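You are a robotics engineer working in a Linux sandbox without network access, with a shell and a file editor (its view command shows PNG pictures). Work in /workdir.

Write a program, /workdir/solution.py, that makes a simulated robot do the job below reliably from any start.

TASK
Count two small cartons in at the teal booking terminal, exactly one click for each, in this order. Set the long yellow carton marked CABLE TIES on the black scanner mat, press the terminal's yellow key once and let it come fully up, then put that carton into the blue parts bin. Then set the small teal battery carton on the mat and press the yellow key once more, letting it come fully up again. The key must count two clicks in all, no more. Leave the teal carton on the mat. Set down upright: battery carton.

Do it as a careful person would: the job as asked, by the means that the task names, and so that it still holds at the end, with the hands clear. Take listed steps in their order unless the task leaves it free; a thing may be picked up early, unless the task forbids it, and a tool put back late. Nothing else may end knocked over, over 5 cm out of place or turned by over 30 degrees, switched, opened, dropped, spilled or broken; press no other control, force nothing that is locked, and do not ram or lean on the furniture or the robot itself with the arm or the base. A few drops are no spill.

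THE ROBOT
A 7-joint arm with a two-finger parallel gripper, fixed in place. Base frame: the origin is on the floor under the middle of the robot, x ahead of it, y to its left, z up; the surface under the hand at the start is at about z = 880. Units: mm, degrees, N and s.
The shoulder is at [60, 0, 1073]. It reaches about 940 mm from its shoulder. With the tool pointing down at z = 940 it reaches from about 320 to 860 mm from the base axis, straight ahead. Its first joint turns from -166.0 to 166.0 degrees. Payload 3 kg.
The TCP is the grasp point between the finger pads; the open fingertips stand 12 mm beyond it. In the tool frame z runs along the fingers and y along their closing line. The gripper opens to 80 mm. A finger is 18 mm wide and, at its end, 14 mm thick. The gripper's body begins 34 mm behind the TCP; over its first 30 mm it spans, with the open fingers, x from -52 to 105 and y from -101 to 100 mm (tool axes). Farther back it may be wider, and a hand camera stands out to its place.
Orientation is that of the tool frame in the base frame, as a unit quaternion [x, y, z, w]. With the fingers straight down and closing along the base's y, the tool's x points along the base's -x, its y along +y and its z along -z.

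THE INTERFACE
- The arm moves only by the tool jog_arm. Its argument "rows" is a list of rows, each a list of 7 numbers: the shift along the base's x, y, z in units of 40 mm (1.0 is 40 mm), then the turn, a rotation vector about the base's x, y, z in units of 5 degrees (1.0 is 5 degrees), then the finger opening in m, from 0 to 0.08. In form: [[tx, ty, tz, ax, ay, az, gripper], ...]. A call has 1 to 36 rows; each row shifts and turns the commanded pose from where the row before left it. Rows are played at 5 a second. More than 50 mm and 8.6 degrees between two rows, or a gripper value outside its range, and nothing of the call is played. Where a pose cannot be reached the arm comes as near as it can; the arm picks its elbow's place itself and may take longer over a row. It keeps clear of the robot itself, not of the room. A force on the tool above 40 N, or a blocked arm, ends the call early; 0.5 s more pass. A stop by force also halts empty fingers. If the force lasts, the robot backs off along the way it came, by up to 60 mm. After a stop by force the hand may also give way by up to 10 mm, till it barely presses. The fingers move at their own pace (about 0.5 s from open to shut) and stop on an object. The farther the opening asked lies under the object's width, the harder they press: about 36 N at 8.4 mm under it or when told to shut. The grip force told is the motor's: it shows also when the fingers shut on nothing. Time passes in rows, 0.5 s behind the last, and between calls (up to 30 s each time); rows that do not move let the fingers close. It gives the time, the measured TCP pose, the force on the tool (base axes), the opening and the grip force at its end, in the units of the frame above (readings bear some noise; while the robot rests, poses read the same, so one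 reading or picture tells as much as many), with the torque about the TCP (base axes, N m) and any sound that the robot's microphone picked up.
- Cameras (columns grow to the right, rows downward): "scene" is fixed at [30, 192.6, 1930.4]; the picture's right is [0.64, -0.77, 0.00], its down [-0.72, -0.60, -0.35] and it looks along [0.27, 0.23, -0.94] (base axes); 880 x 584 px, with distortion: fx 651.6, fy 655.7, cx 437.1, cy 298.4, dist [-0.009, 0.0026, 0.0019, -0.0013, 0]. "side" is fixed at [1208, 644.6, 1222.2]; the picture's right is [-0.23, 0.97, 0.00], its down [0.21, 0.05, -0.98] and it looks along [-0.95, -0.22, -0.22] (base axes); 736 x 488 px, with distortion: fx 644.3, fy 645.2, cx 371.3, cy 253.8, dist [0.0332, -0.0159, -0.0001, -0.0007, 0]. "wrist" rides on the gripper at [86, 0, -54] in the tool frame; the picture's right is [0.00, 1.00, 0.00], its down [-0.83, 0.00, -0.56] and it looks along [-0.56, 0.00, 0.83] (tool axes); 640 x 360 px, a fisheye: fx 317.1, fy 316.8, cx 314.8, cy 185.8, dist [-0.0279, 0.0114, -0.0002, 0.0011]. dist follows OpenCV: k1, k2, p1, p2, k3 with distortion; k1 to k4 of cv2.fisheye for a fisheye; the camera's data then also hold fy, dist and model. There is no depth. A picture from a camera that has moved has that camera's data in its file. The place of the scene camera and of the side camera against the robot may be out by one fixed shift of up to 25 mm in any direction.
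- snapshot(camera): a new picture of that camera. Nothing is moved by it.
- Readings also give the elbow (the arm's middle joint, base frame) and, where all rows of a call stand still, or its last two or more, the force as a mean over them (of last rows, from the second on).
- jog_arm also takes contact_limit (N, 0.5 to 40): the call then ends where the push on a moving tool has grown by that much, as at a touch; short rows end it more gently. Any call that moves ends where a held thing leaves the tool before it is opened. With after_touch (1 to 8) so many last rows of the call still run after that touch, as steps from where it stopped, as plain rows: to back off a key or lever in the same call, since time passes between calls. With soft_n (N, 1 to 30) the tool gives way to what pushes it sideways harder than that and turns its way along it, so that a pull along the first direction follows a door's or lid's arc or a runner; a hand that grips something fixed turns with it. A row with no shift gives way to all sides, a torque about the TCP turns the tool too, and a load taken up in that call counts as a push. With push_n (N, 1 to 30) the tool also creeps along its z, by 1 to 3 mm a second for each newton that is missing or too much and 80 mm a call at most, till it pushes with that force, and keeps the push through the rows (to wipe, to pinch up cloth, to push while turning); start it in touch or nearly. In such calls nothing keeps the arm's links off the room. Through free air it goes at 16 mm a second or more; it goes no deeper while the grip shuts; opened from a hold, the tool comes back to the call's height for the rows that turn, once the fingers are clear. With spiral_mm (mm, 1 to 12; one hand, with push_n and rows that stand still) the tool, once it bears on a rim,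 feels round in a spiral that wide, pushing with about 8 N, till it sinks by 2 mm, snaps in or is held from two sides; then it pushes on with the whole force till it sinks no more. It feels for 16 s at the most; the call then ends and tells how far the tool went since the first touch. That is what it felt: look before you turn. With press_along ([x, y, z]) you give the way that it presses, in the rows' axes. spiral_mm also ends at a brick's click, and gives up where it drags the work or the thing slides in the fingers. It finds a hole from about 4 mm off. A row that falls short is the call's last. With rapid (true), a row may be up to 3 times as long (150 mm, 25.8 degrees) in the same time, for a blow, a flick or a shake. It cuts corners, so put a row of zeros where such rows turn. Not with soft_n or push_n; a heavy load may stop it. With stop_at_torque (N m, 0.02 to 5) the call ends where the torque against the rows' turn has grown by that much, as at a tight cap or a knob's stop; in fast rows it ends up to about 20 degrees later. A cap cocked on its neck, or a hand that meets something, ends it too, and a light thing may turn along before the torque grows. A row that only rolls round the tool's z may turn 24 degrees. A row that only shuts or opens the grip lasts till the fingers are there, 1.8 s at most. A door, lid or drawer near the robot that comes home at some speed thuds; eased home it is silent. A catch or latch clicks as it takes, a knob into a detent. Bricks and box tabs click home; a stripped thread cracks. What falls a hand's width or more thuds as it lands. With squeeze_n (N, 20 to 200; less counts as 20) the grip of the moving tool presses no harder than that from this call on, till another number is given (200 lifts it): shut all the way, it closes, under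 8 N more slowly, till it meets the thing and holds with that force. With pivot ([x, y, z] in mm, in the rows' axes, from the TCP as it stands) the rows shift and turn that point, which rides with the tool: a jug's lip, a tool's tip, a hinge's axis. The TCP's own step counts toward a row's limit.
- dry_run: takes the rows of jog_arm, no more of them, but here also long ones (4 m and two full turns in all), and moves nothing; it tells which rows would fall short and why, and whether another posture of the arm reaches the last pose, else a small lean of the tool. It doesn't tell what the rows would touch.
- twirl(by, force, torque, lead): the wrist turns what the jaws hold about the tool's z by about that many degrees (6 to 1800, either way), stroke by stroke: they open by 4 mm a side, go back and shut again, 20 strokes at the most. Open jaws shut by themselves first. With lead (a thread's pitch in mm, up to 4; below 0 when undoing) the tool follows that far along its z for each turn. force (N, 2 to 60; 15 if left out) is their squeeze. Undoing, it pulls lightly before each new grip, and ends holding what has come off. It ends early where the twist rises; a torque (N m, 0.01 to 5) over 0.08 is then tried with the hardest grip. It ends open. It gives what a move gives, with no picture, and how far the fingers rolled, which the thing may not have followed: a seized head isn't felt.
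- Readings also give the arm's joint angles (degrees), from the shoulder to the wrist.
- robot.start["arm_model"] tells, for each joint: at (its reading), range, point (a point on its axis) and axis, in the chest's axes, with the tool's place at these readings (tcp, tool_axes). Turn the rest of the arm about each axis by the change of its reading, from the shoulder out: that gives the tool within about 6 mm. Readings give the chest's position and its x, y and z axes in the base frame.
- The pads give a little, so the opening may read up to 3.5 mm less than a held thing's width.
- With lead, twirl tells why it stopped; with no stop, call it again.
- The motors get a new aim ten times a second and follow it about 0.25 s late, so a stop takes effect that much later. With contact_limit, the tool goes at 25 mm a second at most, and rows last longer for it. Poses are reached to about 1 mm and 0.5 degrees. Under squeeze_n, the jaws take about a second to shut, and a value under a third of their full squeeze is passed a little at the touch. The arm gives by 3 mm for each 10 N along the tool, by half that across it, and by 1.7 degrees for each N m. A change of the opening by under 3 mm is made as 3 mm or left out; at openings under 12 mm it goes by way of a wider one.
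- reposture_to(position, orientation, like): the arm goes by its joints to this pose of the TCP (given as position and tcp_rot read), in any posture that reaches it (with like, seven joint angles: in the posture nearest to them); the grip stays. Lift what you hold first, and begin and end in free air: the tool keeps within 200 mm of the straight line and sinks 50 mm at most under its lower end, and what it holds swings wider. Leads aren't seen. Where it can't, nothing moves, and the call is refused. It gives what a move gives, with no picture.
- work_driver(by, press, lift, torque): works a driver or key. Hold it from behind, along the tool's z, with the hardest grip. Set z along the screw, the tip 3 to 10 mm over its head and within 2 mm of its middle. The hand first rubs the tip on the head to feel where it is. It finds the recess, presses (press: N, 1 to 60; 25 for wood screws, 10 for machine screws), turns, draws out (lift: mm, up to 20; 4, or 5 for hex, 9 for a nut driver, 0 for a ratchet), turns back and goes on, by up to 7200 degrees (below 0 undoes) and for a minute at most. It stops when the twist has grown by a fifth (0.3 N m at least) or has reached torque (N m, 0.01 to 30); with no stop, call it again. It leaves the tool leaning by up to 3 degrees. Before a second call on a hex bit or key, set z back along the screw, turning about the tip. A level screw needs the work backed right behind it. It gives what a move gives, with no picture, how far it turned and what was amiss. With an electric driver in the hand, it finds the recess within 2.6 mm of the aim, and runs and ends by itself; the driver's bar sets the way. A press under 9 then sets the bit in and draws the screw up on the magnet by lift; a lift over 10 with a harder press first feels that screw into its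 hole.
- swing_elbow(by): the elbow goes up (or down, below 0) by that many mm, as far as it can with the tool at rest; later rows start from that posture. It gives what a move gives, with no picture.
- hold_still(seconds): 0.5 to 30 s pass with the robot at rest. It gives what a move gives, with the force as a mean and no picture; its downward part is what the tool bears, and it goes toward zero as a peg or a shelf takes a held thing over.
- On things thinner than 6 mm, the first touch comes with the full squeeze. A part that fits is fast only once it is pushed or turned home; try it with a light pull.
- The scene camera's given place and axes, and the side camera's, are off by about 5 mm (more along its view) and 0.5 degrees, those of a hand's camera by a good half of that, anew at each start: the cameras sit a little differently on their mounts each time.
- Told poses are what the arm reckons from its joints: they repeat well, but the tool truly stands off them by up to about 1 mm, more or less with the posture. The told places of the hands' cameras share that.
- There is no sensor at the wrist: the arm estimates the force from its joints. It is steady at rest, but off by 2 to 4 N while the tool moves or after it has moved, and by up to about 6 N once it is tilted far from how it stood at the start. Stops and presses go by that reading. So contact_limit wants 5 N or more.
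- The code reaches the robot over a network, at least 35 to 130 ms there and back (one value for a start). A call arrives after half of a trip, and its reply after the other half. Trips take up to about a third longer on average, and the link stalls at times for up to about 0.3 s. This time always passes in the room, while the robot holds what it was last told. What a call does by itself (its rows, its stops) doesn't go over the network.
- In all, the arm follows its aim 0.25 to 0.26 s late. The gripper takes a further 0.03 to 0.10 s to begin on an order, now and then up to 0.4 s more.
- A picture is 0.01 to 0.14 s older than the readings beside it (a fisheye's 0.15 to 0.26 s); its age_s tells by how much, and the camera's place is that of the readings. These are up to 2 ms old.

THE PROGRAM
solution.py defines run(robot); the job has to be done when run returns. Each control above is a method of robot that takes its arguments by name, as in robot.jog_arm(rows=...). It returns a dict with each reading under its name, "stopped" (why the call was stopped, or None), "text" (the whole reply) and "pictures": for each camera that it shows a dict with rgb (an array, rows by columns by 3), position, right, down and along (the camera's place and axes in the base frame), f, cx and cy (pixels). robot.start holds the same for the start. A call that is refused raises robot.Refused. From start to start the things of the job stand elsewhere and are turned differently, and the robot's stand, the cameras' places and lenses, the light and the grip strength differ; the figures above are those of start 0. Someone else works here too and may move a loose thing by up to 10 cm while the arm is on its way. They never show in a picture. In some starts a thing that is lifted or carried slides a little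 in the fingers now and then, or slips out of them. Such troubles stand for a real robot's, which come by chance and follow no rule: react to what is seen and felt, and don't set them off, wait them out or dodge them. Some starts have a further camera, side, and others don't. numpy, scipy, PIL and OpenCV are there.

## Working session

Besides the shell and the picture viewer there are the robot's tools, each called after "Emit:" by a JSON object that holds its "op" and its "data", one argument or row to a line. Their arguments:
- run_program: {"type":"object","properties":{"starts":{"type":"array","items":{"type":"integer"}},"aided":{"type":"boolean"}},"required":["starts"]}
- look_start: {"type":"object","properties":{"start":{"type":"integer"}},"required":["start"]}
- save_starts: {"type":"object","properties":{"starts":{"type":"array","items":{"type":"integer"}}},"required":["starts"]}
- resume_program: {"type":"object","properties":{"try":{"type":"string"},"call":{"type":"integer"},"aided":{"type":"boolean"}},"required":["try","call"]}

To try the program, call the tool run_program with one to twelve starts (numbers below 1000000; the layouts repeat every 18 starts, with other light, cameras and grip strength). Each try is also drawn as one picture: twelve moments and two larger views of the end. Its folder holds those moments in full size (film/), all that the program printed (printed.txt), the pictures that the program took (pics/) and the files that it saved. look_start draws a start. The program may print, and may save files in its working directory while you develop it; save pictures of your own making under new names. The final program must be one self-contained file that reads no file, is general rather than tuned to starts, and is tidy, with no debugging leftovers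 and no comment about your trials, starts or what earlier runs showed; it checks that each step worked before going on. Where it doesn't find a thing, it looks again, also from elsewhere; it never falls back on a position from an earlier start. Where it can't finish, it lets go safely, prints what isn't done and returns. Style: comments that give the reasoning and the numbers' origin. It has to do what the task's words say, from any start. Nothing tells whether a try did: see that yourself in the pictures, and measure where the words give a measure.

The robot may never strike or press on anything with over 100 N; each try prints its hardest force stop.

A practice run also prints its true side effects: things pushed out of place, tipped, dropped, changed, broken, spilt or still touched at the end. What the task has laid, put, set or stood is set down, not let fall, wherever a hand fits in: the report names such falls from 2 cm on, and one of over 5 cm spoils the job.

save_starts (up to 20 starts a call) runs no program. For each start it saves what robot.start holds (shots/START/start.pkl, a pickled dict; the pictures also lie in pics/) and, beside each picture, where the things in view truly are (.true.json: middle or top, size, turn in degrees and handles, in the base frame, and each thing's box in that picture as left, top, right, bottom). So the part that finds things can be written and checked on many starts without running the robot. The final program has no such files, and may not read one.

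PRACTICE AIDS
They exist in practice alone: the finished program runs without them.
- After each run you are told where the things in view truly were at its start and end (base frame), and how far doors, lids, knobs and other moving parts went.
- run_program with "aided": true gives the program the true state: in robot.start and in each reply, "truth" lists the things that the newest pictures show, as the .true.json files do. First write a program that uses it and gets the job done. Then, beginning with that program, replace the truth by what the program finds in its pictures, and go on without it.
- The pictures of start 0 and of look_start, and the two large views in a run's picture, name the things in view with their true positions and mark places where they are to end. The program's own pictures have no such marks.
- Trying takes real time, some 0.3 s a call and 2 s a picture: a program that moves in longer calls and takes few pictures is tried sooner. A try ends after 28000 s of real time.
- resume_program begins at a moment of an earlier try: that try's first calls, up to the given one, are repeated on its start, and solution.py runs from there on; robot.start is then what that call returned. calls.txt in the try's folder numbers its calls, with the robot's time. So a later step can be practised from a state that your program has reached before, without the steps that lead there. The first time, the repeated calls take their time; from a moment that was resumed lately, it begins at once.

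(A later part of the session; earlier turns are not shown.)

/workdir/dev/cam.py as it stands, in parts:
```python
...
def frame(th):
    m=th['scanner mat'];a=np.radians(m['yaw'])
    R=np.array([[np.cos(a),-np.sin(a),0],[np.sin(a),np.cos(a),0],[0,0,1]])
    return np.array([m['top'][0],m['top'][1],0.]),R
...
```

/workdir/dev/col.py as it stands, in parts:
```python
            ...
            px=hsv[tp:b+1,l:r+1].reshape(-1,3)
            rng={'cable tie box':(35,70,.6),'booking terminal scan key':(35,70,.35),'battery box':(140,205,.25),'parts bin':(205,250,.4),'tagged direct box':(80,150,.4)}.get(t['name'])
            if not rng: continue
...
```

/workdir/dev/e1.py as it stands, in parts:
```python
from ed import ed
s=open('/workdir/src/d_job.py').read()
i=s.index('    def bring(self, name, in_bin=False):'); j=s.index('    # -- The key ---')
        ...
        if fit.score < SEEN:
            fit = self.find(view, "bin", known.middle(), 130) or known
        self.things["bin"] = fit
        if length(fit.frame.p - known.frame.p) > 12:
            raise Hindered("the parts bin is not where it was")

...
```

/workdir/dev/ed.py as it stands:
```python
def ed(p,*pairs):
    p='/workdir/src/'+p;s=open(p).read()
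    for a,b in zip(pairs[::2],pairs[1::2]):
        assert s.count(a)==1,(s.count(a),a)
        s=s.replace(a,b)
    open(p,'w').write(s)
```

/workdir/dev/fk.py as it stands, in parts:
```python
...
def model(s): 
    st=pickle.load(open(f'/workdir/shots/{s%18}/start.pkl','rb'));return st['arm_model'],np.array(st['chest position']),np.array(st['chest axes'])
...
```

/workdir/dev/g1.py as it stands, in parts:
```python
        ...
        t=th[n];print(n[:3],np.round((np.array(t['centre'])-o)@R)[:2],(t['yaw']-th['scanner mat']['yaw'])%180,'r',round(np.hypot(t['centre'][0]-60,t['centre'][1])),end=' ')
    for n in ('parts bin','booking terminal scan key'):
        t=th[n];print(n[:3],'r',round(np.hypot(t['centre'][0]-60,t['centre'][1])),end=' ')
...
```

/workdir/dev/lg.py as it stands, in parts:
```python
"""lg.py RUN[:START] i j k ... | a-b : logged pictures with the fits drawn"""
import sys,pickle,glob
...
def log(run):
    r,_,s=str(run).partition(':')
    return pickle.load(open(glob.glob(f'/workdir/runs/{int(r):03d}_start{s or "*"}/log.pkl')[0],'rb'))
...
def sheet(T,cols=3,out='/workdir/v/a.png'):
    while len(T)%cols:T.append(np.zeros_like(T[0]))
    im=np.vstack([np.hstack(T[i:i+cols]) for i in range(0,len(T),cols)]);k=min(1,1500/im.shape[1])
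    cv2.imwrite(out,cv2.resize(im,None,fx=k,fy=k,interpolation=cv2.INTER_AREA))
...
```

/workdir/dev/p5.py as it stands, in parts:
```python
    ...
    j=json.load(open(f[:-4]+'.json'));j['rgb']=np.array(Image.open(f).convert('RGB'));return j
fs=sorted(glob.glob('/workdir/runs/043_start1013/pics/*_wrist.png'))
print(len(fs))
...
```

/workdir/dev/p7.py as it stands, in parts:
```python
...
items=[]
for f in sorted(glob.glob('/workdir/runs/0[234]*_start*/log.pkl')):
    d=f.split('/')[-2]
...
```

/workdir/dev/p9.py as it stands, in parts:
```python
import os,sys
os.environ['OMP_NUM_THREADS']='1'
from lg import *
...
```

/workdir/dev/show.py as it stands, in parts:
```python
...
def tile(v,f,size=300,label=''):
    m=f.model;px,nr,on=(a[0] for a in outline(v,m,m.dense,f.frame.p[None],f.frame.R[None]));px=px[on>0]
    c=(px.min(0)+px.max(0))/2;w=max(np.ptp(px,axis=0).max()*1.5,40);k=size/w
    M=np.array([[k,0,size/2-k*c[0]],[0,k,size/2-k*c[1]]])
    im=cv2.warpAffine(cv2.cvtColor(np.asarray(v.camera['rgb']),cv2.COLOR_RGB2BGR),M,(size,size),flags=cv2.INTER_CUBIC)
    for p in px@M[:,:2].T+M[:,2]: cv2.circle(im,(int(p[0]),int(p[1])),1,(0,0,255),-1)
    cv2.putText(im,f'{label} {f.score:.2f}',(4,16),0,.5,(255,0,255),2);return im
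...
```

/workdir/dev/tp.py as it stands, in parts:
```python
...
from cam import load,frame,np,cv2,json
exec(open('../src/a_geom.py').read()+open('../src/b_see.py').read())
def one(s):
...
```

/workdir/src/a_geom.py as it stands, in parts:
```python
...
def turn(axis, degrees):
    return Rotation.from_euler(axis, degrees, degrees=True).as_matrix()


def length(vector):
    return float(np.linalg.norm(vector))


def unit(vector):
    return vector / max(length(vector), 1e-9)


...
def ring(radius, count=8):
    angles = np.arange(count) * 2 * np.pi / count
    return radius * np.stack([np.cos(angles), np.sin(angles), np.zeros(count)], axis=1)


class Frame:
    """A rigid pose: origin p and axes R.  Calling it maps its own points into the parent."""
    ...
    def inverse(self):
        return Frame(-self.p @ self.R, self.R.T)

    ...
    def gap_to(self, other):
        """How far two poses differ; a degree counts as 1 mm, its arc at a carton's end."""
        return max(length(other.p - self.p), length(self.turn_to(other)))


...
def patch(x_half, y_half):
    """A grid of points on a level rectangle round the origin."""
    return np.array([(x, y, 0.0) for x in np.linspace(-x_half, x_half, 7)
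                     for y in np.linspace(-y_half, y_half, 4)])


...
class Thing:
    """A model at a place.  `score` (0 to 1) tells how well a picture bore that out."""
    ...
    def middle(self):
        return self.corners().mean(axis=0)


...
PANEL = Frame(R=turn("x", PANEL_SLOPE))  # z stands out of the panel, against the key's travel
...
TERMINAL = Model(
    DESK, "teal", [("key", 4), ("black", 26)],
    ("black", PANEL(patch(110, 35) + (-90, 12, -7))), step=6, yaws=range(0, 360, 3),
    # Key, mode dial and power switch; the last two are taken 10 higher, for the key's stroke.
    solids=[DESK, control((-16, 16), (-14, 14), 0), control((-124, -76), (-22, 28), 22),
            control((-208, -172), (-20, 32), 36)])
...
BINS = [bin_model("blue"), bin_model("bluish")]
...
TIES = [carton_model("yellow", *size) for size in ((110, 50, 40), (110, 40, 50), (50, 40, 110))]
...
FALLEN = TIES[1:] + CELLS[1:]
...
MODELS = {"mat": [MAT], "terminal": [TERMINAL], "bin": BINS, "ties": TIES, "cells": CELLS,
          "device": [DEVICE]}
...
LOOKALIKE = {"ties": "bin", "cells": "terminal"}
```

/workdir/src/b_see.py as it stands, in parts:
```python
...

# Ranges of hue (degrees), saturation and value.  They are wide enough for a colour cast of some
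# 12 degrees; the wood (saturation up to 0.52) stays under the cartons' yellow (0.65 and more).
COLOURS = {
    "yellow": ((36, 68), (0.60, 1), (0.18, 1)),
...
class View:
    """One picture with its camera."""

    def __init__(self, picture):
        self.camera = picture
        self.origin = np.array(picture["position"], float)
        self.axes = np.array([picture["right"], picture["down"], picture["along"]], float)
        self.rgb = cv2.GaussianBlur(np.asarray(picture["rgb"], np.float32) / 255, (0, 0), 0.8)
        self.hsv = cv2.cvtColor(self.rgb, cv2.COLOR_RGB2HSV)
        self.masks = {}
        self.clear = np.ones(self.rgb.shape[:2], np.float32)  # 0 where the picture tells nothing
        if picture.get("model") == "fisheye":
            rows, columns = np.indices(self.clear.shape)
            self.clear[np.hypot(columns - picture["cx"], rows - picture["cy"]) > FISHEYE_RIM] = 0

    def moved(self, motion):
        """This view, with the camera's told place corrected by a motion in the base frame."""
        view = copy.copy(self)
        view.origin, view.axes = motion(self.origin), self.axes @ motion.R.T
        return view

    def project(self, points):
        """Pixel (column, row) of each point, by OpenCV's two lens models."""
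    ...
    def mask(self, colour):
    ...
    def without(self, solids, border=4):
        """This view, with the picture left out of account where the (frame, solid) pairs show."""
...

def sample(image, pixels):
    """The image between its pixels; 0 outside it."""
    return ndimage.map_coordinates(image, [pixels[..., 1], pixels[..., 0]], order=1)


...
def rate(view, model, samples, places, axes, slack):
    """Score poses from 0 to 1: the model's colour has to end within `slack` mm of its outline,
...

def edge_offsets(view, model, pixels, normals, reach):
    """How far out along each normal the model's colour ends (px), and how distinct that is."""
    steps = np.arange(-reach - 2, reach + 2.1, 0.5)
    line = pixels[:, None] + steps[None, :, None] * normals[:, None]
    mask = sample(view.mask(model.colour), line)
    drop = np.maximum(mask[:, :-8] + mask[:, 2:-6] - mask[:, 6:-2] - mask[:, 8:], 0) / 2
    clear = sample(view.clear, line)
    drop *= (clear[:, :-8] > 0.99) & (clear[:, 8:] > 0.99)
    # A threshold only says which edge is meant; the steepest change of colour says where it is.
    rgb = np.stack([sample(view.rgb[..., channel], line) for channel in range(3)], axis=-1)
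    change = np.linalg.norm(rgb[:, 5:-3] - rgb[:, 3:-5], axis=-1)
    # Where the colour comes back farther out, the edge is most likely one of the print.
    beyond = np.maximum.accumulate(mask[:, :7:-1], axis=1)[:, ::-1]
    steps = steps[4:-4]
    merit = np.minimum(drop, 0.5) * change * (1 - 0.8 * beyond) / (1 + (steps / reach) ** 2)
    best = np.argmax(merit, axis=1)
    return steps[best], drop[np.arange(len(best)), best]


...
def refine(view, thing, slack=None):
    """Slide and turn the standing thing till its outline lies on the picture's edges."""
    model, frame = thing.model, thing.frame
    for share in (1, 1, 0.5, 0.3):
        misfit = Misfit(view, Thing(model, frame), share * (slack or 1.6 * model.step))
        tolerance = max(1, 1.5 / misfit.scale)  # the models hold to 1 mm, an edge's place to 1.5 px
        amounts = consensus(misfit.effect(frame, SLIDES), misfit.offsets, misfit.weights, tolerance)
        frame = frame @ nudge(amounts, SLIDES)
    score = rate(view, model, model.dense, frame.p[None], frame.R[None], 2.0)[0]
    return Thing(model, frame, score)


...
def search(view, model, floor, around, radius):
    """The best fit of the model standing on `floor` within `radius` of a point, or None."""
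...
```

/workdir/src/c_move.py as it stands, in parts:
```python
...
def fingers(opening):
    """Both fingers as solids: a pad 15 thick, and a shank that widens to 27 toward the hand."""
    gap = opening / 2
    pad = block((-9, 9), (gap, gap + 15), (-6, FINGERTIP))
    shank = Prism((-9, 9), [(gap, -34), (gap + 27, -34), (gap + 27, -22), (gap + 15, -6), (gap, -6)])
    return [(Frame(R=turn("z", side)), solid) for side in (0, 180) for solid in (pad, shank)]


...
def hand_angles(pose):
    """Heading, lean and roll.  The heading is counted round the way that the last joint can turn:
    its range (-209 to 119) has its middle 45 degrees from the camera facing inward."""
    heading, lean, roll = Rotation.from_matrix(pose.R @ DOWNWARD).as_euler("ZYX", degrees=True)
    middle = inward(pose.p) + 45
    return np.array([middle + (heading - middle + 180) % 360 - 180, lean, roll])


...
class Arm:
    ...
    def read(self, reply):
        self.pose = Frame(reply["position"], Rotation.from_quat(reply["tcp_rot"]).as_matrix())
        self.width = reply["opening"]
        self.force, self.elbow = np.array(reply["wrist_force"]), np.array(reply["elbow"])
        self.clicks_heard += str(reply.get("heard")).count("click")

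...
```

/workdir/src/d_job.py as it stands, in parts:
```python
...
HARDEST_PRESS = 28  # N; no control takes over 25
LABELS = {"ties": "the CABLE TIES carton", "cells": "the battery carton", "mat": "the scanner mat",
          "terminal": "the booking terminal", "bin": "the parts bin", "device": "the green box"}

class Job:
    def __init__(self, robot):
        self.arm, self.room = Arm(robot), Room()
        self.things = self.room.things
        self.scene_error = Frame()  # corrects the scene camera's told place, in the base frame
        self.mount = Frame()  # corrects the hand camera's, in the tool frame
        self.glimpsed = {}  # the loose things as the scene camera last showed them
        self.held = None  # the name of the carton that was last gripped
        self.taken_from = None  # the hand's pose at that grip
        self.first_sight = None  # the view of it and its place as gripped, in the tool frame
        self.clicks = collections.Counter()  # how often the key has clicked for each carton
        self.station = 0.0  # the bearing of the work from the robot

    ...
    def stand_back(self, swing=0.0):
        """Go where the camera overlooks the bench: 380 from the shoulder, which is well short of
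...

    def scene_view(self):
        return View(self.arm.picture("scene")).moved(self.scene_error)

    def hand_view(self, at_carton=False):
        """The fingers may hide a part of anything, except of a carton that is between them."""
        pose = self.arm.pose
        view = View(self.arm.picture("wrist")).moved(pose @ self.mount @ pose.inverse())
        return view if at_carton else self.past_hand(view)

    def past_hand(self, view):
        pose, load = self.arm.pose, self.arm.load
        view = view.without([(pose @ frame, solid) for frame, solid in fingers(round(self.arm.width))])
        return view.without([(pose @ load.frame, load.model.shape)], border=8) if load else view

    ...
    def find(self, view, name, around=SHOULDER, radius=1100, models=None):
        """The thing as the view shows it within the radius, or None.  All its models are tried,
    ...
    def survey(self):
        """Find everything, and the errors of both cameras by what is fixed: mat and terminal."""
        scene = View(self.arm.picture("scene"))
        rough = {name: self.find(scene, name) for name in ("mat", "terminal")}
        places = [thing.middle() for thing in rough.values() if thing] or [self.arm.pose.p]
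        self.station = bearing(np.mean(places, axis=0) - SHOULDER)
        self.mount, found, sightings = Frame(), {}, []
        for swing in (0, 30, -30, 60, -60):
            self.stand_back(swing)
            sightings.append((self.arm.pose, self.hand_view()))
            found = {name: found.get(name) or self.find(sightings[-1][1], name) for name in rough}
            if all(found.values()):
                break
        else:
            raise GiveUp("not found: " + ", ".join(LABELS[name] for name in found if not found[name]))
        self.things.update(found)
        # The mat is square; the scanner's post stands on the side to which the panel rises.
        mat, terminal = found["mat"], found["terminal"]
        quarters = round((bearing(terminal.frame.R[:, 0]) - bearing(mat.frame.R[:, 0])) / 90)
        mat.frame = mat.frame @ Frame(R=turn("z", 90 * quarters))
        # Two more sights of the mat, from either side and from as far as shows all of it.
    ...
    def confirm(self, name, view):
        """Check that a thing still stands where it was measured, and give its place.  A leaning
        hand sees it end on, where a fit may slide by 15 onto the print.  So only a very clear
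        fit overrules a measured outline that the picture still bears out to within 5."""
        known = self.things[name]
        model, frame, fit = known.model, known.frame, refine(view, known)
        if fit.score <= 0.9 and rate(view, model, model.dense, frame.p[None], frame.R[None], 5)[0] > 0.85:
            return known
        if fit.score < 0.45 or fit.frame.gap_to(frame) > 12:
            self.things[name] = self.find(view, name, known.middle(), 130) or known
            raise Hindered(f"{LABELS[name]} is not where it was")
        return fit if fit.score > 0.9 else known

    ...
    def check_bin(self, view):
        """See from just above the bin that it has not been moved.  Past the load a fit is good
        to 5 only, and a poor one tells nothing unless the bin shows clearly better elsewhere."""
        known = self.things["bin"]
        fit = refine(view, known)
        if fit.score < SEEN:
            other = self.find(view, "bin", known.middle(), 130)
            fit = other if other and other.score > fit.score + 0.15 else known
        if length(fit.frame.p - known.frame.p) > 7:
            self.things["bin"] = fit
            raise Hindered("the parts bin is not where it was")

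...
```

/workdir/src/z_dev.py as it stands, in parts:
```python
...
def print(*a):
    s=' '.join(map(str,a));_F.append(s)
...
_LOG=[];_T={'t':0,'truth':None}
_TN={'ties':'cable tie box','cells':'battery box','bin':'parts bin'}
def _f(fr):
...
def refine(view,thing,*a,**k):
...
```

```bash
cd /workdir/dev; cat > w1.py <<'E'
"""collect first scene and first stand-back wrist pictures with true places -> /tmp/wb.pkl, and reference colours"""
import json,glob,os,re
from PIL import Image
from lg import *
def load(f):
    j=json.load(open(f[:-4]+'.json'));j['rgb']=np.array(Image.open(f).convert('RGB'));return j
LAY=collections.defaultdict(dict)
N={'parts bin':'bin','scanner mat':'mat','cable tie box':'ties','battery box':'cells','booking terminal scan key':'terminal','tagged direct box':'device'}
Z=dict(bin=960,mat=884,ties=920,cells=934,terminal=942,device=930)
for f in glob.glob('/workdir/shots/*/pics/*.true.json'):
    s=int(f.split('/')[3]);j=json.load(open(f))
    for t in (j if isinstance(j,list) else j.get('things',[])):
        if t['name'] in N:
            n=N[t['name']];c=t.get('centre') or t.get('top');LAY[s%18][n]=(np.array([c[0],c[1],Z[n]],float),t.get('yaw',0))
items={}
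for f in glob.glob('/workdir/shots/*/start.pkl'):
    s=int(f.split('/')[3]);items[s,'scene']=pickle.load(open(f,'rb'))['pictures']['scene']
for f in sorted(glob.glob('/workdir/runs/0[234]*_start*/log.pkl')):
    d=f.split('/')[-2]
    if int(d[:3])<24: continue
    L=pickle.load(open(f,'rb'));s=int(d.split('start')[1])
    if len(L)>1 and L[0]['cam']=='scene' and L[1]['cam']=='wrist': items[s,'scene'],items[s,'wrist']=L[0]['pic'],L[1]['pic']
for d in glob.glob('/workdir/runs/045*'):
    s=int(d.split('start')[1]);items[s,'scene']=load(d+'/pics/001_scene.png');items[s,'wrist']=load(sorted(glob.glob(d+'/pics/*_wrist.png'))[1])
pickle.dump((dict(LAY),items),open('/tmp/wb.pkl','wb'))
def col(v,pts):
    px=v.project(pts);px=px[sample(v.clear,px)>.9]
    return np.median([sample(v.rgb[...,c],px) for c in range(3)],axis=1) if len(px) else np.full(3,np.nan)
ch=lambda c:np.log(np.array([c[0],c[2]])/c[1])
np.set_printoptions(suppress=True,precision=2,linewidth=150)
for cam in('wrist','scene'):
    D=collections.defaultdict(list);S=[]
    for (s,c),p in items.items():
        if c!=cam: continue
        v=View(p);l=LAY[s%18];F=lambda n:Frame(l[n][0],turn('z',l[n][1]));S.append(s)
        D['mat'].append(col(v,F('mat')(patch(120,120))))
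        D['wood'].append(col(v,F('mat')(np.vstack([ring(230,24),ring(260,24)])-(0,0,4))))
        D['ties'].append(col(v,F('ties')(patch(35,12))));D['cells'].append(col(v,F('cells')(patch(25,10))))
        px=v.rgb[v.clear>0];D['median'].append(np.median(px,axis=0))
        m=px.min(1);D['white'].append(px[(m>np.percentile(m,98.5))].mean(0))
        mx=px.max(1);d=px[(mx<np.percentile(mx,15))&(mx>.05)];D['dark'].append(np.median(d/d.mean(1,keepdims=True),axis=0)*np.median(d))
    C={k:np.array([ch(c) for c in v]) for k,v in D.items()}
    print(cam,len(S))
    for k in C: print(f' {k:7}','V',np.nanpercentile(np.max(D[k],1),[0,5,50,95,100]),'R/G',np.nanpercentile(C[k][:,0],[0,5,50,95,100]),'B/G',np.nanpercentile(C[k][:,1],[0,5,50,95,100]))
    for a,b in [('wood','mat'),('median','mat'),('white','mat'),('dark','mat'),('wood','dark'),('ties','dark')]:
        d=C[a]-C[b];print(f' {a}-{b}',np.nanpercentile(d[:,0],[0,5,50,95,100]),np.nanpercentile(d[:,1],[0,5,50,95,100]))
    o=np.argsort(C['dark'][:,0]-C['dark'][:,1]);print(' cool',[S[i] for i in o[:4]],'warm',[S[i] for i in o[-4:]])
E
python3 w1.py
```

```text
wrist 63
 mat     V [0.14 0.15 0.18 0.21 0.27] R/G [-0.14 -0.08 -0.02  0.05  0.29] B/G [-0.15 -0.05  0.01  0.08  0.11]
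 wood    V [0.47 0.54 0.6  0.73 0.84] R/G [0.03 0.07 0.13 0.2  0.39] B/G [-0.46 -0.4  -0.29 -0.17 -0.13]
 ties    V [0.59 0.66 0.78 0.92 1.  ] R/G [0.01 0.09 0.14 0.23 0.39] B/G [-2.3  -2.23 -1.89 -1.61 -1.42]
 cells   V [0.33 0.34 0.49 0.64 0.71] R/G [-1.07 -1.04 -0.92 -0.59 -0.44] B/G [-0.14 -0.1  -0.    0.07  0.09]
 median  V [0.38 0.45 0.56 0.67 0.74] R/G [0.   0.05 0.12 0.19 0.39] B/G [-0.37 -0.33 -0.23 -0.13 -0.11]
 white   V [0.62 0.7  0.81 0.94 0.98] R/G [-0.07 -0.04  0.01  0.06  0.23] B/G [-0.16 -0.09 -0.05  0.    0.03]
 dark    V [0.13 0.14 0.17 0.2  0.25] R/G [-0.13 -0.08 -0.01  0.06  0.31] B/G [-0.17 -0.06  0.    0.08  0.11]
 wood-mat [0.1  0.11 0.15 0.18 0.19] [-0.37 -0.35 -0.3  -0.23 -0.17]
 median-mat [0.09 0.1  0.14 0.17 0.18] [-0.32 -0.29 -0.25 -0.2  -0.17]
 white-mat [-0.06 -0.    0.03  0.05  0.08] [-0.11 -0.09 -0.05 -0.03 -0.01]
 dark-mat [-0.01 -0.    0.01  0.02  0.03] [-0.03 -0.02 -0.01  0.01  0.02]
 wood-dark [0.08 0.11 0.14 0.17 0.19] [-0.37 -0.34 -0.29 -0.22 -0.15]
 ties-dark [0.05 0.12 0.16 0.21 0.23] [-2.3  -2.14 -1.91 -1.63 -1.49]
 cool [246, 247, 259, 264] warm [234, 258, 236, 1039]
scene 180
 mat     V [0.13 0.16 0.19 0.24 0.27] R/G [-0.14 -0.07 -0.01  0.06  0.21] B/G [-0.19 -0.07  0.01  0.08  0.11]
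 wood    V [0.42 0.51 0.63 0.77 0.82] R/G [0.02 0.07 0.13 0.2  0.35] B/G [-0.43 -0.37 -0.27 -0.16 -0.08]
 ties    V [0.31 0.56 0.79 0.92 0.99] R/G [0.06 0.08 0.15 0.22 0.33] B/G [-2.08 -1.86 -1.55 -1.27 -0.48]
 cells   V [0.17 0.31 0.5  0.6  0.69] R/G [-1.12 -0.96 -0.81 -0.43  0.02] B/G [-0.31 -0.12 -0.01  0.07  0.11]
 median  V [0.39 0.49 0.61 0.75 0.82] R/G [-0.03  0.04  0.1   0.18  0.27] B/G [-0.44 -0.34 -0.24 -0.13 -0.07]
 white   V [0.68 0.75 0.91 1.   1.  ] R/G [-0.08 -0.04  0.01  0.05  0.18] B/G [-0.18 -0.07 -0.01  0.02  0.05]
 dark    V [0.13 0.15 0.2  0.24 0.28] R/G [-0.13 -0.06  0.    0.06  0.21] B/G [-0.19 -0.08 -0.01  0.06  0.1 ]
 wood-mat [0.08 0.1  0.14 0.18 0.22] [-0.37 -0.33 -0.28 -0.21 -0.09]
 median-mat [0.05 0.07 0.11 0.15 0.18] [-0.32 -0.29 -0.25 -0.19 -0.15]
 white-mat [-0.08 -0.02  0.02  0.04  0.07] [-0.1  -0.07 -0.03  0.02  0.07]
 dark-mat [-0.02 -0.    0.01  0.02  0.03] [-0.04 -0.03 -0.01  0.    0.01]
 wood-dark [0.08 0.09 0.13 0.17 0.21] [-0.35 -0.31 -0.26 -0.2  -0.09]
 ties-dark [0.08 0.11 0.15 0.2  0.26] [-2.08 -1.82 -1.55 -1.32 -0.45]
 cool [2037, 246, 2031, 37] warm [261, 1027, 65, 2025]
```

```bash
cd /workdir/dev; python3 - <<'E'
from ed import ed
ed('b_see.py','''# Ranges of hue (degrees), saturation and value.  They are wide enough for a colour cast of some
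# 12 degrees; the wood (saturation up to 0.52) stays under the cartons' yellow (0.65 and more).
''','''# Ranges of hue (degrees), saturation and value after the white balance.  They leave some 12 degrees
# for light and shade; the wood (saturation up to 0.52) stays under the cartons' yellow (0.65 and more).
''','''    """One picture with its camera."""

    def __init__(self, picture):
''','''    """One picture with its camera.  `gains` are that camera's white balance."""

    def __init__(self, picture, gains=(1, 1, 1)):
''','''        self.rgb = cv2.GaussianBlur(np.asarray(picture["rgb"], np.float32) / 255, (0, 0), 0.8)
''','''        balanced = np.minimum(np.asarray(picture["rgb"]) / 255 * gains, 1)
        self.rgb = cv2.GaussianBlur(balanced.astype(np.float32), (0, 0), 0.8)
''','''def sample(image, pixels):
''','''def white_balance(picture):
    """Gains for red, green and blue that take out a camera's colour cast.  In an overview of the
    bench the darkest 15 % are the mat and other black things, which have no colour of their own."""
    view = View(picture)
    pixels = view.rgb[(view.clear > 0) & (view.hsv[..., 2] > 0.05)]  # darker ones are mostly grain
    value = pixels.max(axis=1)
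    dark = pixels[value <= np.percentile(value, 15)]
    return 1 / np.median(dark / dark.mean(axis=1, keepdims=True), axis=0)


def sample(image, pixels):
''')
ed('d_job.py','''        self.scene_error = Frame()  #''','''        self.gains = {}  # each camera's white balance
        self.scene_error = Frame()  #''','''    def scene_view(self):
        return View(self.arm.picture("scene")).moved(self.scene_error)

    def hand_view(self, at_carton=False):
''','''    def view(self, camera, rebalance=False):
        """A new view.  Only an overview of the bench serves to set the white balance."""
        picture = self.arm.picture(camera)
        if rebalance:
            self.gains[camera] = white_balance(picture)
        return View(picture, self.gains[camera])

    def scene_view(self):
        return self.view("scene").moved(self.scene_error)

    def hand_view(self, at_carton=False):
''','''        view = View(self.arm.picture("wrist")).moved(''','''        view = self.view("wrist").moved(''','''        scene = View(self.arm.picture("scene"))
''','''        scene = self.view("scene", rebalance=True)
''','''            self.stand_back(swing)
            sightings.append((self.arm.pose, self.hand_view()))
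            found = {name: found.get(name) or self.find(sightings[-1][1], name) for name in rough}
''','''            self.stand_back(swing)
            view = self.past_hand(self.view("wrist", rebalance=not found.get("mat")))
            sightings.append((self.arm.pose, view))
            found = {name: found.get(name) or self.find(view, name) for name in rough}
''')
E
cat > w2.py <<'E'
import os,glob
os.environ['OMP_NUM_THREADS']='1'
from lg import *
cv2.setNumThreads(1)
from multiprocessing import Pool
np.set_printoptions(suppress=True,precision=2,linewidth=150)
LAY,items=pickle.load(open('/tmp/wb.pkl','rb'))
for f in sorted(glob.glob('/workdir/runs/044*/log.pkl'))[:4]:
    L=pickle.load(open(f,'rb'));l=LAY[int(f.split('start')[1][:4])%18]['mat'];o={'scene':[],'wrist':[]}
    for e in L:
        v=View(e['pic']);px=v.project(Frame(l[0],turn('z',l[1]))(patch(120,120)));px=px[sample(v.clear*v.mask('black'),px)>.9]
        if len(px)>12: c=np.median([sample(v.rgb[...,k],px) for k in range(3)],axis=1);o[e['cam']].append(np.log(c[0]/c[2]))
    print('R/B spread',{k:round(float(np.ptp(x)),2) for k,x in o.items()})
def work(key):
    s,cam=key;p=items[key];out={}
    for k,g in enumerate(((1,1,1),white_balance(p))):
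        v=View(p,g)
        for n,(c,yaw) in LAY[s%18].items():
            r=search(v,MODELS[n][0],880,c,50);out.setdefault(n,[]).append(r.score if r else 0)
    return key,out
keys=[k for k in items if k[1]=='wrist']+sorted([k for k in items if k[1]=='scene'],key=lambda k:-np.ptp(white_balance(items[k])))[:50]
with Pool() as P:R=P.map(work,keys,4)
for cam in('wrist','scene'):
    for n in MODELS:
        A=np.array([o[n] for k,o in R if k[1]==cam and n in o]);print(cam,n,len(A),'old',np.percentile(A[:,0],[0,5,25,50]),'new',np.percentile(A[:,1],[0,5,25,50]))
for k,o in R:
    d={n:np.round(x,2).tolist() for n,x in o.items() if abs(x[0]-x[1])>0.15}
    if d: print(k,d)
E
time python3 w2.py
```

```text
R/B spread {'scene': 0.02, 'wrist': 0.07}
R/B spread {'scene': 0.02, 'wrist': 0.03}
R/B spread {'scene': 0.02, 'wrist': 0.08}
R/B spread {'scene': 0.03, 'wrist': 0.05}
wrist mat 63 old [0.   0.71 0.83 0.89] new [0.68 0.75 0.85 0.9 ]
wrist terminal 63 old [0.22 0.69 0.79 0.83] new [0.64 0.69 0.8  0.83]
wrist bin 63 old [0.   0.47 0.72 0.81] new [0.   0.47 0.72 0.78]
wrist ties 63 old [0.81 0.85 0.89 0.93] new [0.85 0.85 0.89 0.94]
wrist cells 63 old [0.   0.73 0.83 0.85] new [0.   0.73 0.83 0.85]
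wrist device 63 old [0.16 0.54 0.72 0.75] new [0.52 0.58 0.72 0.76]
scene mat 50 old [0.36 0.52 0.86 0.92] new [0.48 0.52 0.83 0.94]
scene terminal 50 old [0.22 0.48 0.62 0.78] new [0.46 0.57 0.68 0.78]
scene bin 50 old [0.61 0.66 0.85 0.92] new [0.6  0.66 0.86 0.92]
scene ties 50 old [0.49 0.75 0.95 0.98] new [0.5  0.74 0.95 0.99]
scene cells 50 old [0.47 0.79 0.87 0.93] new [0.53 0.81 0.87 0.93]
scene device 50 old [0.   0.12 0.68 0.82] new [0.   0.16 0.74 0.86]
(241, 'wrist') {'bin': [0.99, 0.78]}
(246, 'wrist') {'bin': [0.93, 0.74]}
(248, 'wrist') {'bin': [0.72, 0.88]}
(262, 'wrist') {'bin': [0.94, 0.76]}
(254, 'wrist') {'bin': [1.0, 0.82]}
(1026, 'wrist') {'bin': [0.9, 0.73]}
(1039, 'wrist') {'mat': [0.0, 0.92], 'terminal': [0.22, 1.0], 'device': [0.16, 0.82]}
(1049, 'wrist') {'bin': [0.8, 0.99]}
(2025, 'scene') {'mat': [0.36, 0.82], 'terminal': [0.22, 0.8], 'device': [0.28, 0.71]}
(65, 'scene') {'mat': [0.87, 0.6]}
(261, 'scene') {'terminal': [0.45, 0.85], 'device': [0.67, 0.87]}
(2037, 'scene') {'terminal': [0.99, 0.76]}
(2022, 'scene') {'terminal': [0.98, 0.78]}
(1001, 'scene') {'terminal': [0.93, 0.75], 'device': [0.7, 0.89]}
(269, 'scene') {'terminal': [0.61, 0.94]}
(32, 'scene') {'terminal': [0.95, 0.59]}
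(239, 'scene') {'mat': [0.87, 0.65]}
(236, 'scene') {'bin': [0.75, 0.91]}
(4, 'scene') {'terminal': [0.69, 0.9]}
(45, 'scene') {'bin': [0.93, 0.7]}
(2012, 'scene') {'terminal': [0.96, 0.78], 'device': [0.63, 0.82]}
(1050, 'scene') {'bin': [0.86, 0.68]}
(31, 'scene') {'device': [0.76, 0.95]}
(71, 'scene') {'terminal': [0.61, 0.76]}
(1033, 'scene') {'terminal': [0.81, 0.61]}
(12, 'scene') {'device': [0.88, 0.7]}
(2016, 'scene') {'terminal': [0.91, 0.7]}
real	1m24.089s
user	2m35.318s
sys	0m0.607s
```

```bash
cd /workdir/dev; cat > p12.py <<'E'
import re,glob,os,json
from PIL import Image
from lg import *
R=[]
for f in sorted(glob.glob('/workdir/runs/0[34]*_start*/log.pkl')):
    d=f.split('/')[-2]
    if d[:3] in('035',) or d=='031_start251' or not os.path.exists(f[:-7]+'dev.txt'): continue
    m=re.search(r'survey mount (\[.*?\]) (\[.*?\])',open(f[:-7]+'dev.txt').read())
    if not m: continue
    mount=Frame(eval(m[1]),Rotation.from_euler('ZYX',eval(m[2]),degrees=True).as_matrix())
    L=pickle.load(open(f,'rb'));k=None
    for i,e in enumerate(L):
        kinds={x[0]:x for x in e['fits']}
        if e['cam']=='wrist' and 'check_bin' not in kinds and e['fits'] and e['fits'][0][1][0]=='bin': k=e['fits'][0]
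        if 'check_bin' not in kinds or k is None: continue
        c=kinds['check_bin'];ld=kinds['load'];model=BINS[k[1][1]];K=Frame(k[2],k[3])
        pose=Frame(e['p'],e['R']);v=View(e['pic'],white_balance(L[1]['pic'])).moved(pose@mount@pose.inverse()).without([(pose@a,b) for a,b in fingers(round(e['width']))]).without([(Frame(ld[2],ld[3]),TIES[0].shape)],8)
        offs=[(0,0,0),(10,0,0),(-10,0,0),(20,0,0),(-20,0,0),(0,20,0),(0,-20,0),(0,50,0),(0,-50,0)]
        P=K(offs);r=rate(v,model,model.dense,P,np.tile(K.R,(len(P),1,1)),5)
        fit=refine(v,Thing(model,K))
        R.append((d+f'#{i}',fit.score,length(fit.frame.p-K.p),hand_angles(pose)[1],rate(v,model,model.dense,fit.frame.p[None],fit.frame.R[None],5)[0],*r))
A=np.array([r[1:] for r in R]);np.set_printoptions(suppress=True,precision=2,linewidth=150)
print(len(A));print(np.percentile(A,[0,10,50,90,100],axis=0))
for r in R:
    if r[2]>5: print(r[0],np.array(r[1:]))
T=[]
for s,near in((1047,(912,-78)),(1061,(220,531))):
    fs=[f for f in sorted(glob.glob(f'/workdir/runs/045_start{s}/pics/*_wrist.png'))]
    sel=[]
    for f in fs[4:]:
        j=json.load(open(f[:-4]+'.json'));dv=np.array([*near,940])-j['position']
        if length(dv)<280 and unit(dv)@j['along']>.85: sel.append(f)
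    print(s,[f[-13:-10] for f in sel]);T+=[cv2.imread(f) for f in sel[:3]]
sheet(T,3)
E
python3 p12.py
```

```text
39
[[ 0.3   0.4  -0.11  0.28  0.46  0.13  0.21  0.07  0.09  0.26  0.37  0.15  0.48]
 [ 0.47  1.05  0.    0.51  0.52  0.23  0.28  0.13  0.13  0.26  0.44  0.23  0.49]
 [ 0.57  1.99 15.3   0.61  0.59  0.28  0.32  0.19  0.18  0.31  0.54  0.31  0.53]
 [ 0.73  4.18 35.05  0.66  0.68  0.39  0.4   0.29  0.21  0.44  0.57  0.4   0.62]
 [ 0.76  6.22 40.16  0.75  0.75  0.48  0.47  0.32  0.26  0.46  0.63  0.45  0.64]]
031_start250#17 [ 0.3   5.45 29.93  0.28  0.46  0.14  0.25  0.1   0.2   0.42  0.54  0.3   0.48]
034_start269#18 [ 0.48  6.22 39.94  0.51  0.59  0.48  0.39  0.28  0.19  0.41  0.47  0.31  0.61]
1047 ['053', '070', '089', '106', '113']
1061 ['085', '088', '097', '101', '104']
```

View /workdir/v/a.png

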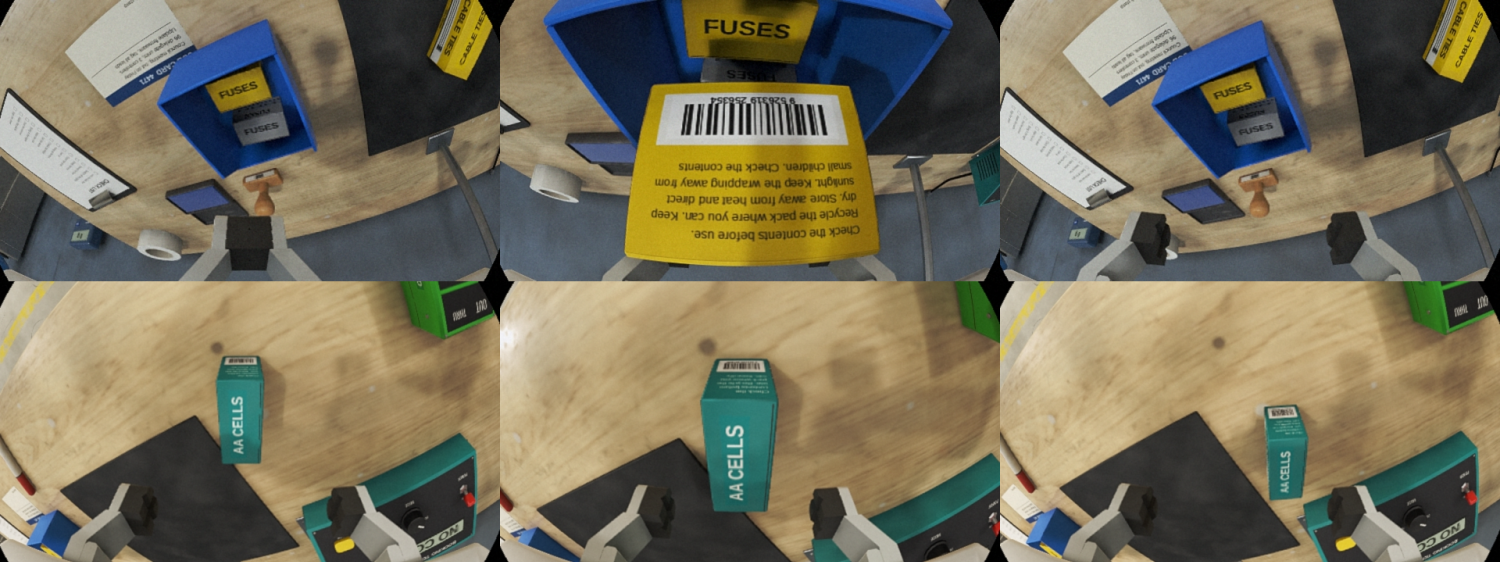

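```bash
cd /workdir/dev; python3 - <<'E'
from ed import ed
ed('b_see.py','''def edge_offsets(view, model, pixels, normals, reach):
''','''def support(view, thing, slack):
    """That score for one thing, from all the samples of its edges."""
    return rate(view, thing.model, thing.model.dense, thing.frame.p[None], thing.frame.R[None], slack)[0]


def edge_offsets(view, model, pixels, normals, reach):
''','''    score = rate(view, model, model.dense, frame.p[None], frame.R[None], 2.0)[0]
    return Thing(model, frame, score)
''','''    return Thing(model, frame, support(view, Thing(model, frame), slack=2))
''')
ed('d_job.py','''        model, frame, fit = known.model, known.frame, refine(view, known)
        if fit.score <= 0.9 and rate(view, model, model.dense, frame.p[None], frame.R[None], 5)[0] > 0.85:
            return known
        if fit.score < 0.45 or fit.frame.gap_to(frame) > 12:
''','''        fit = refine(view, known)
        if fit.score <= 0.9 and support(view, known, slack=5) > 0.85:
            return known
        if fit.score < 0.45 or fit.frame.gap_to(known.frame) > 12:
''','''        """See from just above the bin that it has not been moved.  Past the load a fit is good
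        to 5 only, and a poor one tells nothing unless the bin shows clearly better elsewhere."""
''','''        """See from just above the bin that it has not been moved.  Past the load a fit is good
        to 5 only and may slide along the bin's sides, so another place has to suit clearly better."""
''','''            other = self.find(view, "bin", known.middle(), 130)
            fit = other if other and other.score > fit.score + 0.15 else known
        if length(fit.frame.p - known.frame.p) > 7:
''','''            fit = self.find(view, "bin", known.middle(), 130) or known
        better_by = support(view, fit, slack=5) - support(view, known, slack=5)
        if length(fit.frame.p - known.frame.p) > 7 and better_by > 0.15:
''')
E
cat > w3.py <<'E'
"""stress: harsher camera effects on logged hand views"""
import os,glob,re
os.environ['OMP_NUM_THREADS']='1'
from lg import *
cv2.setNumThreads(1)
from multiprocessing import Pool
rng=np.random.default_rng(0);G=lambda x:x.mean(-1,keepdims=True)
FX=dict(plain=lambda x:x,warm=lambda x:x*(1.3,.95,.75),cool=lambda x:x*(.78,1,1.25),green=lambda x:x*(.9,1.15,.9),dark=lambda x:x*.55,bright=lambda x:x*1.45,
 pale=lambda x:G(x)+.7*(x-G(x)),vivid=lambda x:G(x)+1.35*(x-G(x)),g07=lambda x:x**.7,g14=lambda x:x**1.45,blur=lambda x:cv2.GaussianBlur(x,(0,0),1.6),noise=lambda x:x+rng.normal(0,.05,x.shape))
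def work(f):
    m=re.search(r'survey mount (\[.*?\]) (\[.*?\])',open(f[:-7]+'dev.txt').read())
    mount=Frame(eval(m[1]),Rotation.from_euler('ZYX',eval(m[2]),degrees=True).as_matrix())
    L=pickle.load(open(f,'rb'));out=[]
    for n,fx in FX.items():
        P=lambda e:dict(e['pic'],rgb=(np.clip(fx(np.asarray(e['pic']['rgb'])/255),0,1)*255).astype(np.uint8))
        g=white_balance(P(L[1]));done=set()
        for i,e in enumerate(L):
            if e['cam']!='wrist' or i in(2,3): continue
            for k,mi,p,R,s in e['fits'][:2 if i==1 else 1]:
                lab=mi[0]+('M' if mi[0] in LOOKALIKE and round(p[2]-MODELS[mi[0]][0].height)==884 else '') if k=='find' else 'key' if k=='measure_key' else None
                if not lab or lab in done: continue
                done.add(lab);pose=Frame(e['p'],e['R'])
                v=View(P(e),g).moved(pose@mount@pose.inverse() if i>1 else Frame()).without([(pose@a,b) for a,b in fingers(round(e['width']))])
                if lab=='key':
                    r=refine(v,Thing(TERMINAL,Frame(p,R)),14);grid=np.array([(x,y,0.) for x in range(-30,31) for y in range(-30,31)])
                    c=(sample(v.mask('key'),v.project((r.frame@PANEL)(grid)))>.5).sum();r.score*=350<c<1000
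                else: r=max(filter(None,[search(v,mo,p[2]-mo.height,p,25) for mo in MODELS[mi[0]] if mo not in FALLEN]),key=lambda r:r.score,default=None)
                out.append((n,lab,r.score if r else 0,length(r.frame.p-p) if r else 0))
    return out
with Pool() as P:R=sum(P.map(work,sorted(glob.glob('/workdir/runs/044*/log.pkl'))),[])
for n in FX: print(f'{n:7}',' '.join(f"{l} {min(x[0] for x in a):.2f}/{np.median([x[0] for x in a]):.2f}/{max(x[1] for x in a):.0f}" for l in('mat','terminal','ties','tiesM','cells','cellsM','bin','key') for a in [[r[2:] for r in R if r[:2]==(n,l)]]))
E
time python3 w3.py
```

```text
plain   mat 0.74/0.90/0 terminal 0.76/0.86/0 ties 0.97/0.98/0 tiesM 0.74/0.97/0 cells 0.96/0.97/0 cellsM 0.98/1.00/0 bin 0.84/0.88/1 key 0.75/0.82/0
warm    mat 0.74/0.90/0 terminal 0.76/0.86/1 ties 0.97/0.98/0 tiesM 0.74/0.97/0 cells 0.96/0.97/0 cellsM 0.98/1.00/0 bin 0.84/0.88/1 key 0.75/0.82/0
cool    mat 0.74/0.90/1 terminal 0.76/0.86/0 ties 0.97/0.98/0 tiesM 0.75/0.97/0 cells 0.96/0.97/0 cellsM 0.98/1.00/0 bin 0.84/0.89/1 key 0.75/0.82/0
green   mat 0.74/0.90/0 terminal 0.76/0.86/0 ties 0.97/0.98/0 tiesM 0.75/0.97/0 cells 0.96/0.97/0 cellsM 0.98/1.00/0 bin 0.84/0.88/1 key 0.75/0.83/0
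dark    mat 0.73/0.88/1 terminal 0.76/0.86/0 ties 0.97/0.98/0 tiesM 0.91/0.97/0 cells 0.96/0.97/0 cellsM 0.97/1.00/0 bin 0.82/0.87/1 key 0.75/0.82/0
bright  mat 0.63/0.89/1 terminal 0.76/0.86/0 ties 0.97/0.98/0 tiesM 0.73/0.95/0 cells 0.96/0.97/0 cellsM 0.98/1.00/0 bin 0.81/0.88/1 key 0.75/0.83/0
pale    mat 0.74/0.89/7 terminal 0.50/0.78/1 ties 0.94/0.97/1 tiesM 0.93/0.97/2 cells 0.94/0.95/0 cellsM 0.98/1.00/0 bin 0.83/0.88/1 key 0.65/0.69/0
vivid   mat 0.73/0.87/2 terminal 0.76/0.87/1 ties 0.89/0.97/0 tiesM 0.62/0.90/2 cells 0.97/0.97/0 cellsM 0.98/1.00/0 bin 0.84/0.90/1 key 0.76/0.84/0
g07     mat 0.73/0.89/2 terminal 0.54/0.81/1 ties 0.97/0.97/0 tiesM 0.79/0.96/1 cells 0.94/0.96/0 cellsM 0.98/1.00/0 bin 0.83/0.89/1 key 0.66/0.71/1
g14     mat 0.55/0.84/9 terminal 0.76/0.86/1 ties 0.94/0.99/1 tiesM 0.92/0.98/2 cells 0.97/0.97/0 cellsM 0.94/1.00/1 bin 0.84/0.90/1 key 0.71/0.83/0
blur    mat 0.73/0.90/1 terminal 0.54/0.81/4 ties 0.97/0.98/0 tiesM 0.74/0.90/1 cells 0.94/0.95/0 cellsM 0.98/1.00/0 bin 0.81/0.87/1 key 0.72/0.76/0
noise   mat 0.74/0.89/2 terminal 0.75/0.85/1 ties 0.97/0.98/0 tiesM 0.77/0.96/0 cells 0.96/0.97/0 cellsM 0.95/0.98/0 bin 0.85/0.90/1 key 0.70/0.81/0
real	0m45.673s
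user	1m26.075s
sys	0m1.753s
```

```bash
cd /workdir && cat dev/build.sh && sh dev/build.sh final && md5sum solution.py && wc solution.py && awk 'length>110' solution.py | head; diff dev/final_045.py solution.py
```

```text
cd /workdir; if [ "$1" = final ]; then cat src/[a-y]_*.py > solution.py; else cat src/[a-z]_*.py > solution.py; fi; python3 -m py_compile solution.py; rm -rf __pycache__
1549fab74dbc18700372edb056d994ef  solution.py
 1566  9837 79412 solution.py
261,262c261,262
< # Ranges of hue (degrees), saturation and value.  They are wide enough for a colour cast of some
< # 12 degrees; the wood (saturation up to 0.52) stays under the cartons' yellow (0.65 and more).
---
> # Ranges of hue (degrees), saturation and value after the white balance.  They leave some 12 degrees
> # for light and shade; the wood (saturation up to 0.52) stays under the cartons' yellow (0.65 and more).
279c279
<     """One picture with its camera."""
---
>     """One picture with its camera.  `gains` are that camera's white balance."""
281c281
<     def __init__(self, picture):
---
>     def __init__(self, picture, gains=(1, 1, 1)):
285c285,286
<         self.rgb = cv2.GaussianBlur(np.asarray(picture["rgb"], np.float32) / 255, (0, 0), 0.8)
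---
>         balanced = np.minimum(np.asarray(picture["rgb"]) / 255 * gains, 1)
>         self.rgb = cv2.GaussianBlur(balanced.astype(np.float32), (0, 0), 0.8)
352a354,363
> def white_balance(picture):
>     """Gains for red, green and blue that take out a camera's colour cast.  In an overview of the
>     bench the darkest 15 % are the mat and other black things, which have no colour of their own."""
>     view = View(picture)
>     pixels = view.rgb[(view.clear > 0) & (view.hsv[..., 2] > 0.05)]  # darker ones are mostly grain
>     value = pixels.max(axis=1)
>     dark = pixels[value <= np.percentile(value, 15)]
>     return 1 / np.median(dark / dark.mean(axis=1, keepdims=True), axis=0)
> 
> 
394a406,410
> def support(view, thing, slack):
>     """That score for one thing, from all the samples of its edges."""
>     return rate(view, thing.model, thing.model.dense, thing.frame.p[None], thing.frame.R[None], slack)[0]
> 
> 
482,483c498
<     score = rate(view, model, model.dense, frame.p[None], frame.R[None], 2.0)[0]
<     return Thing(model, frame, score)
---
>     return Thing(model, frame, support(view, Thing(model, frame), slack=2))
946a962
>         self.gains = {}  # each camera's white balance
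1024a1041,1047
>     def view(self, camera, rebalance=False):
>         """A new view.  Only an overview of the bench serves to set the white balance."""
>         picture = self.arm.picture(camera)
>         if rebalance:
>             self.gains[camera] = white_balance(picture)
>         return View(picture, self.gains[camera])
> 
1026c1049
<         return View(self.arm.picture("scene")).moved(self.scene_error)
---
>         return self.view("scene").moved(self.scene_error)
1031c1054
<         view = View(self.arm.picture("wrist")).moved(pose @ self.mount @ pose.inverse())
---
>         view = self.view("wrist").moved(pose @ self.mount @ pose.inverse())
1062c1085
<         scene = View(self.arm.picture("scene"))
---
>         scene = self.view("scene", rebalance=True)
1069,1070c1092,1094
<             sightings.append((self.arm.pose, self.hand_view()))
<             found = {name: found.get(name) or self.find(sightings[-1][1], name) for name in rough}
---
>             view = self.past_hand(self.view("wrist", rebalance=not found.get("mat")))
>             sightings.append((self.arm.pose, view))
>             found = {name: found.get(name) or self.find(view, name) for name in rough}
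1188,1189c1212,1213
<         model, frame, fit = known.model, known.frame, refine(view, known)
<         if fit.score <= 0.9 and rate(view, model, model.dense, frame.p[None], frame.R[None], 5)[0] > 0.85:
---
>         fit = refine(view, known)
>         if fit.score <= 0.9 and support(view, known, slack=5) > 0.85:
1191c1215
<         if fit.score < 0.45 or fit.frame.gap_to(frame) > 12:
---
>         if fit.score < 0.45 or fit.frame.gap_to(known.frame) > 12:
1208c1232
<         to 5 only, and a poor one tells nothing unless the bin shows clearly better elsewhere."""
---
>         to 5 only and may slide along the bin's sides, so another place has to suit clearly better."""
1212,1214c1236,1238
<             other = self.find(view, "bin", known.middle(), 130)
<             fit = other if other and other.score > fit.score + 0.15 else known
<         if length(fit.frame.p - known.frame.p) > 7:
---
>             fit = self.find(view, "bin", known.middle(), 130) or known
>         better_by = support(view, fit, slack=5) - support(view, known, slack=5)
>         if length(fit.frame.p - known.frame.p) > 7 and better_by > 0.15:
```

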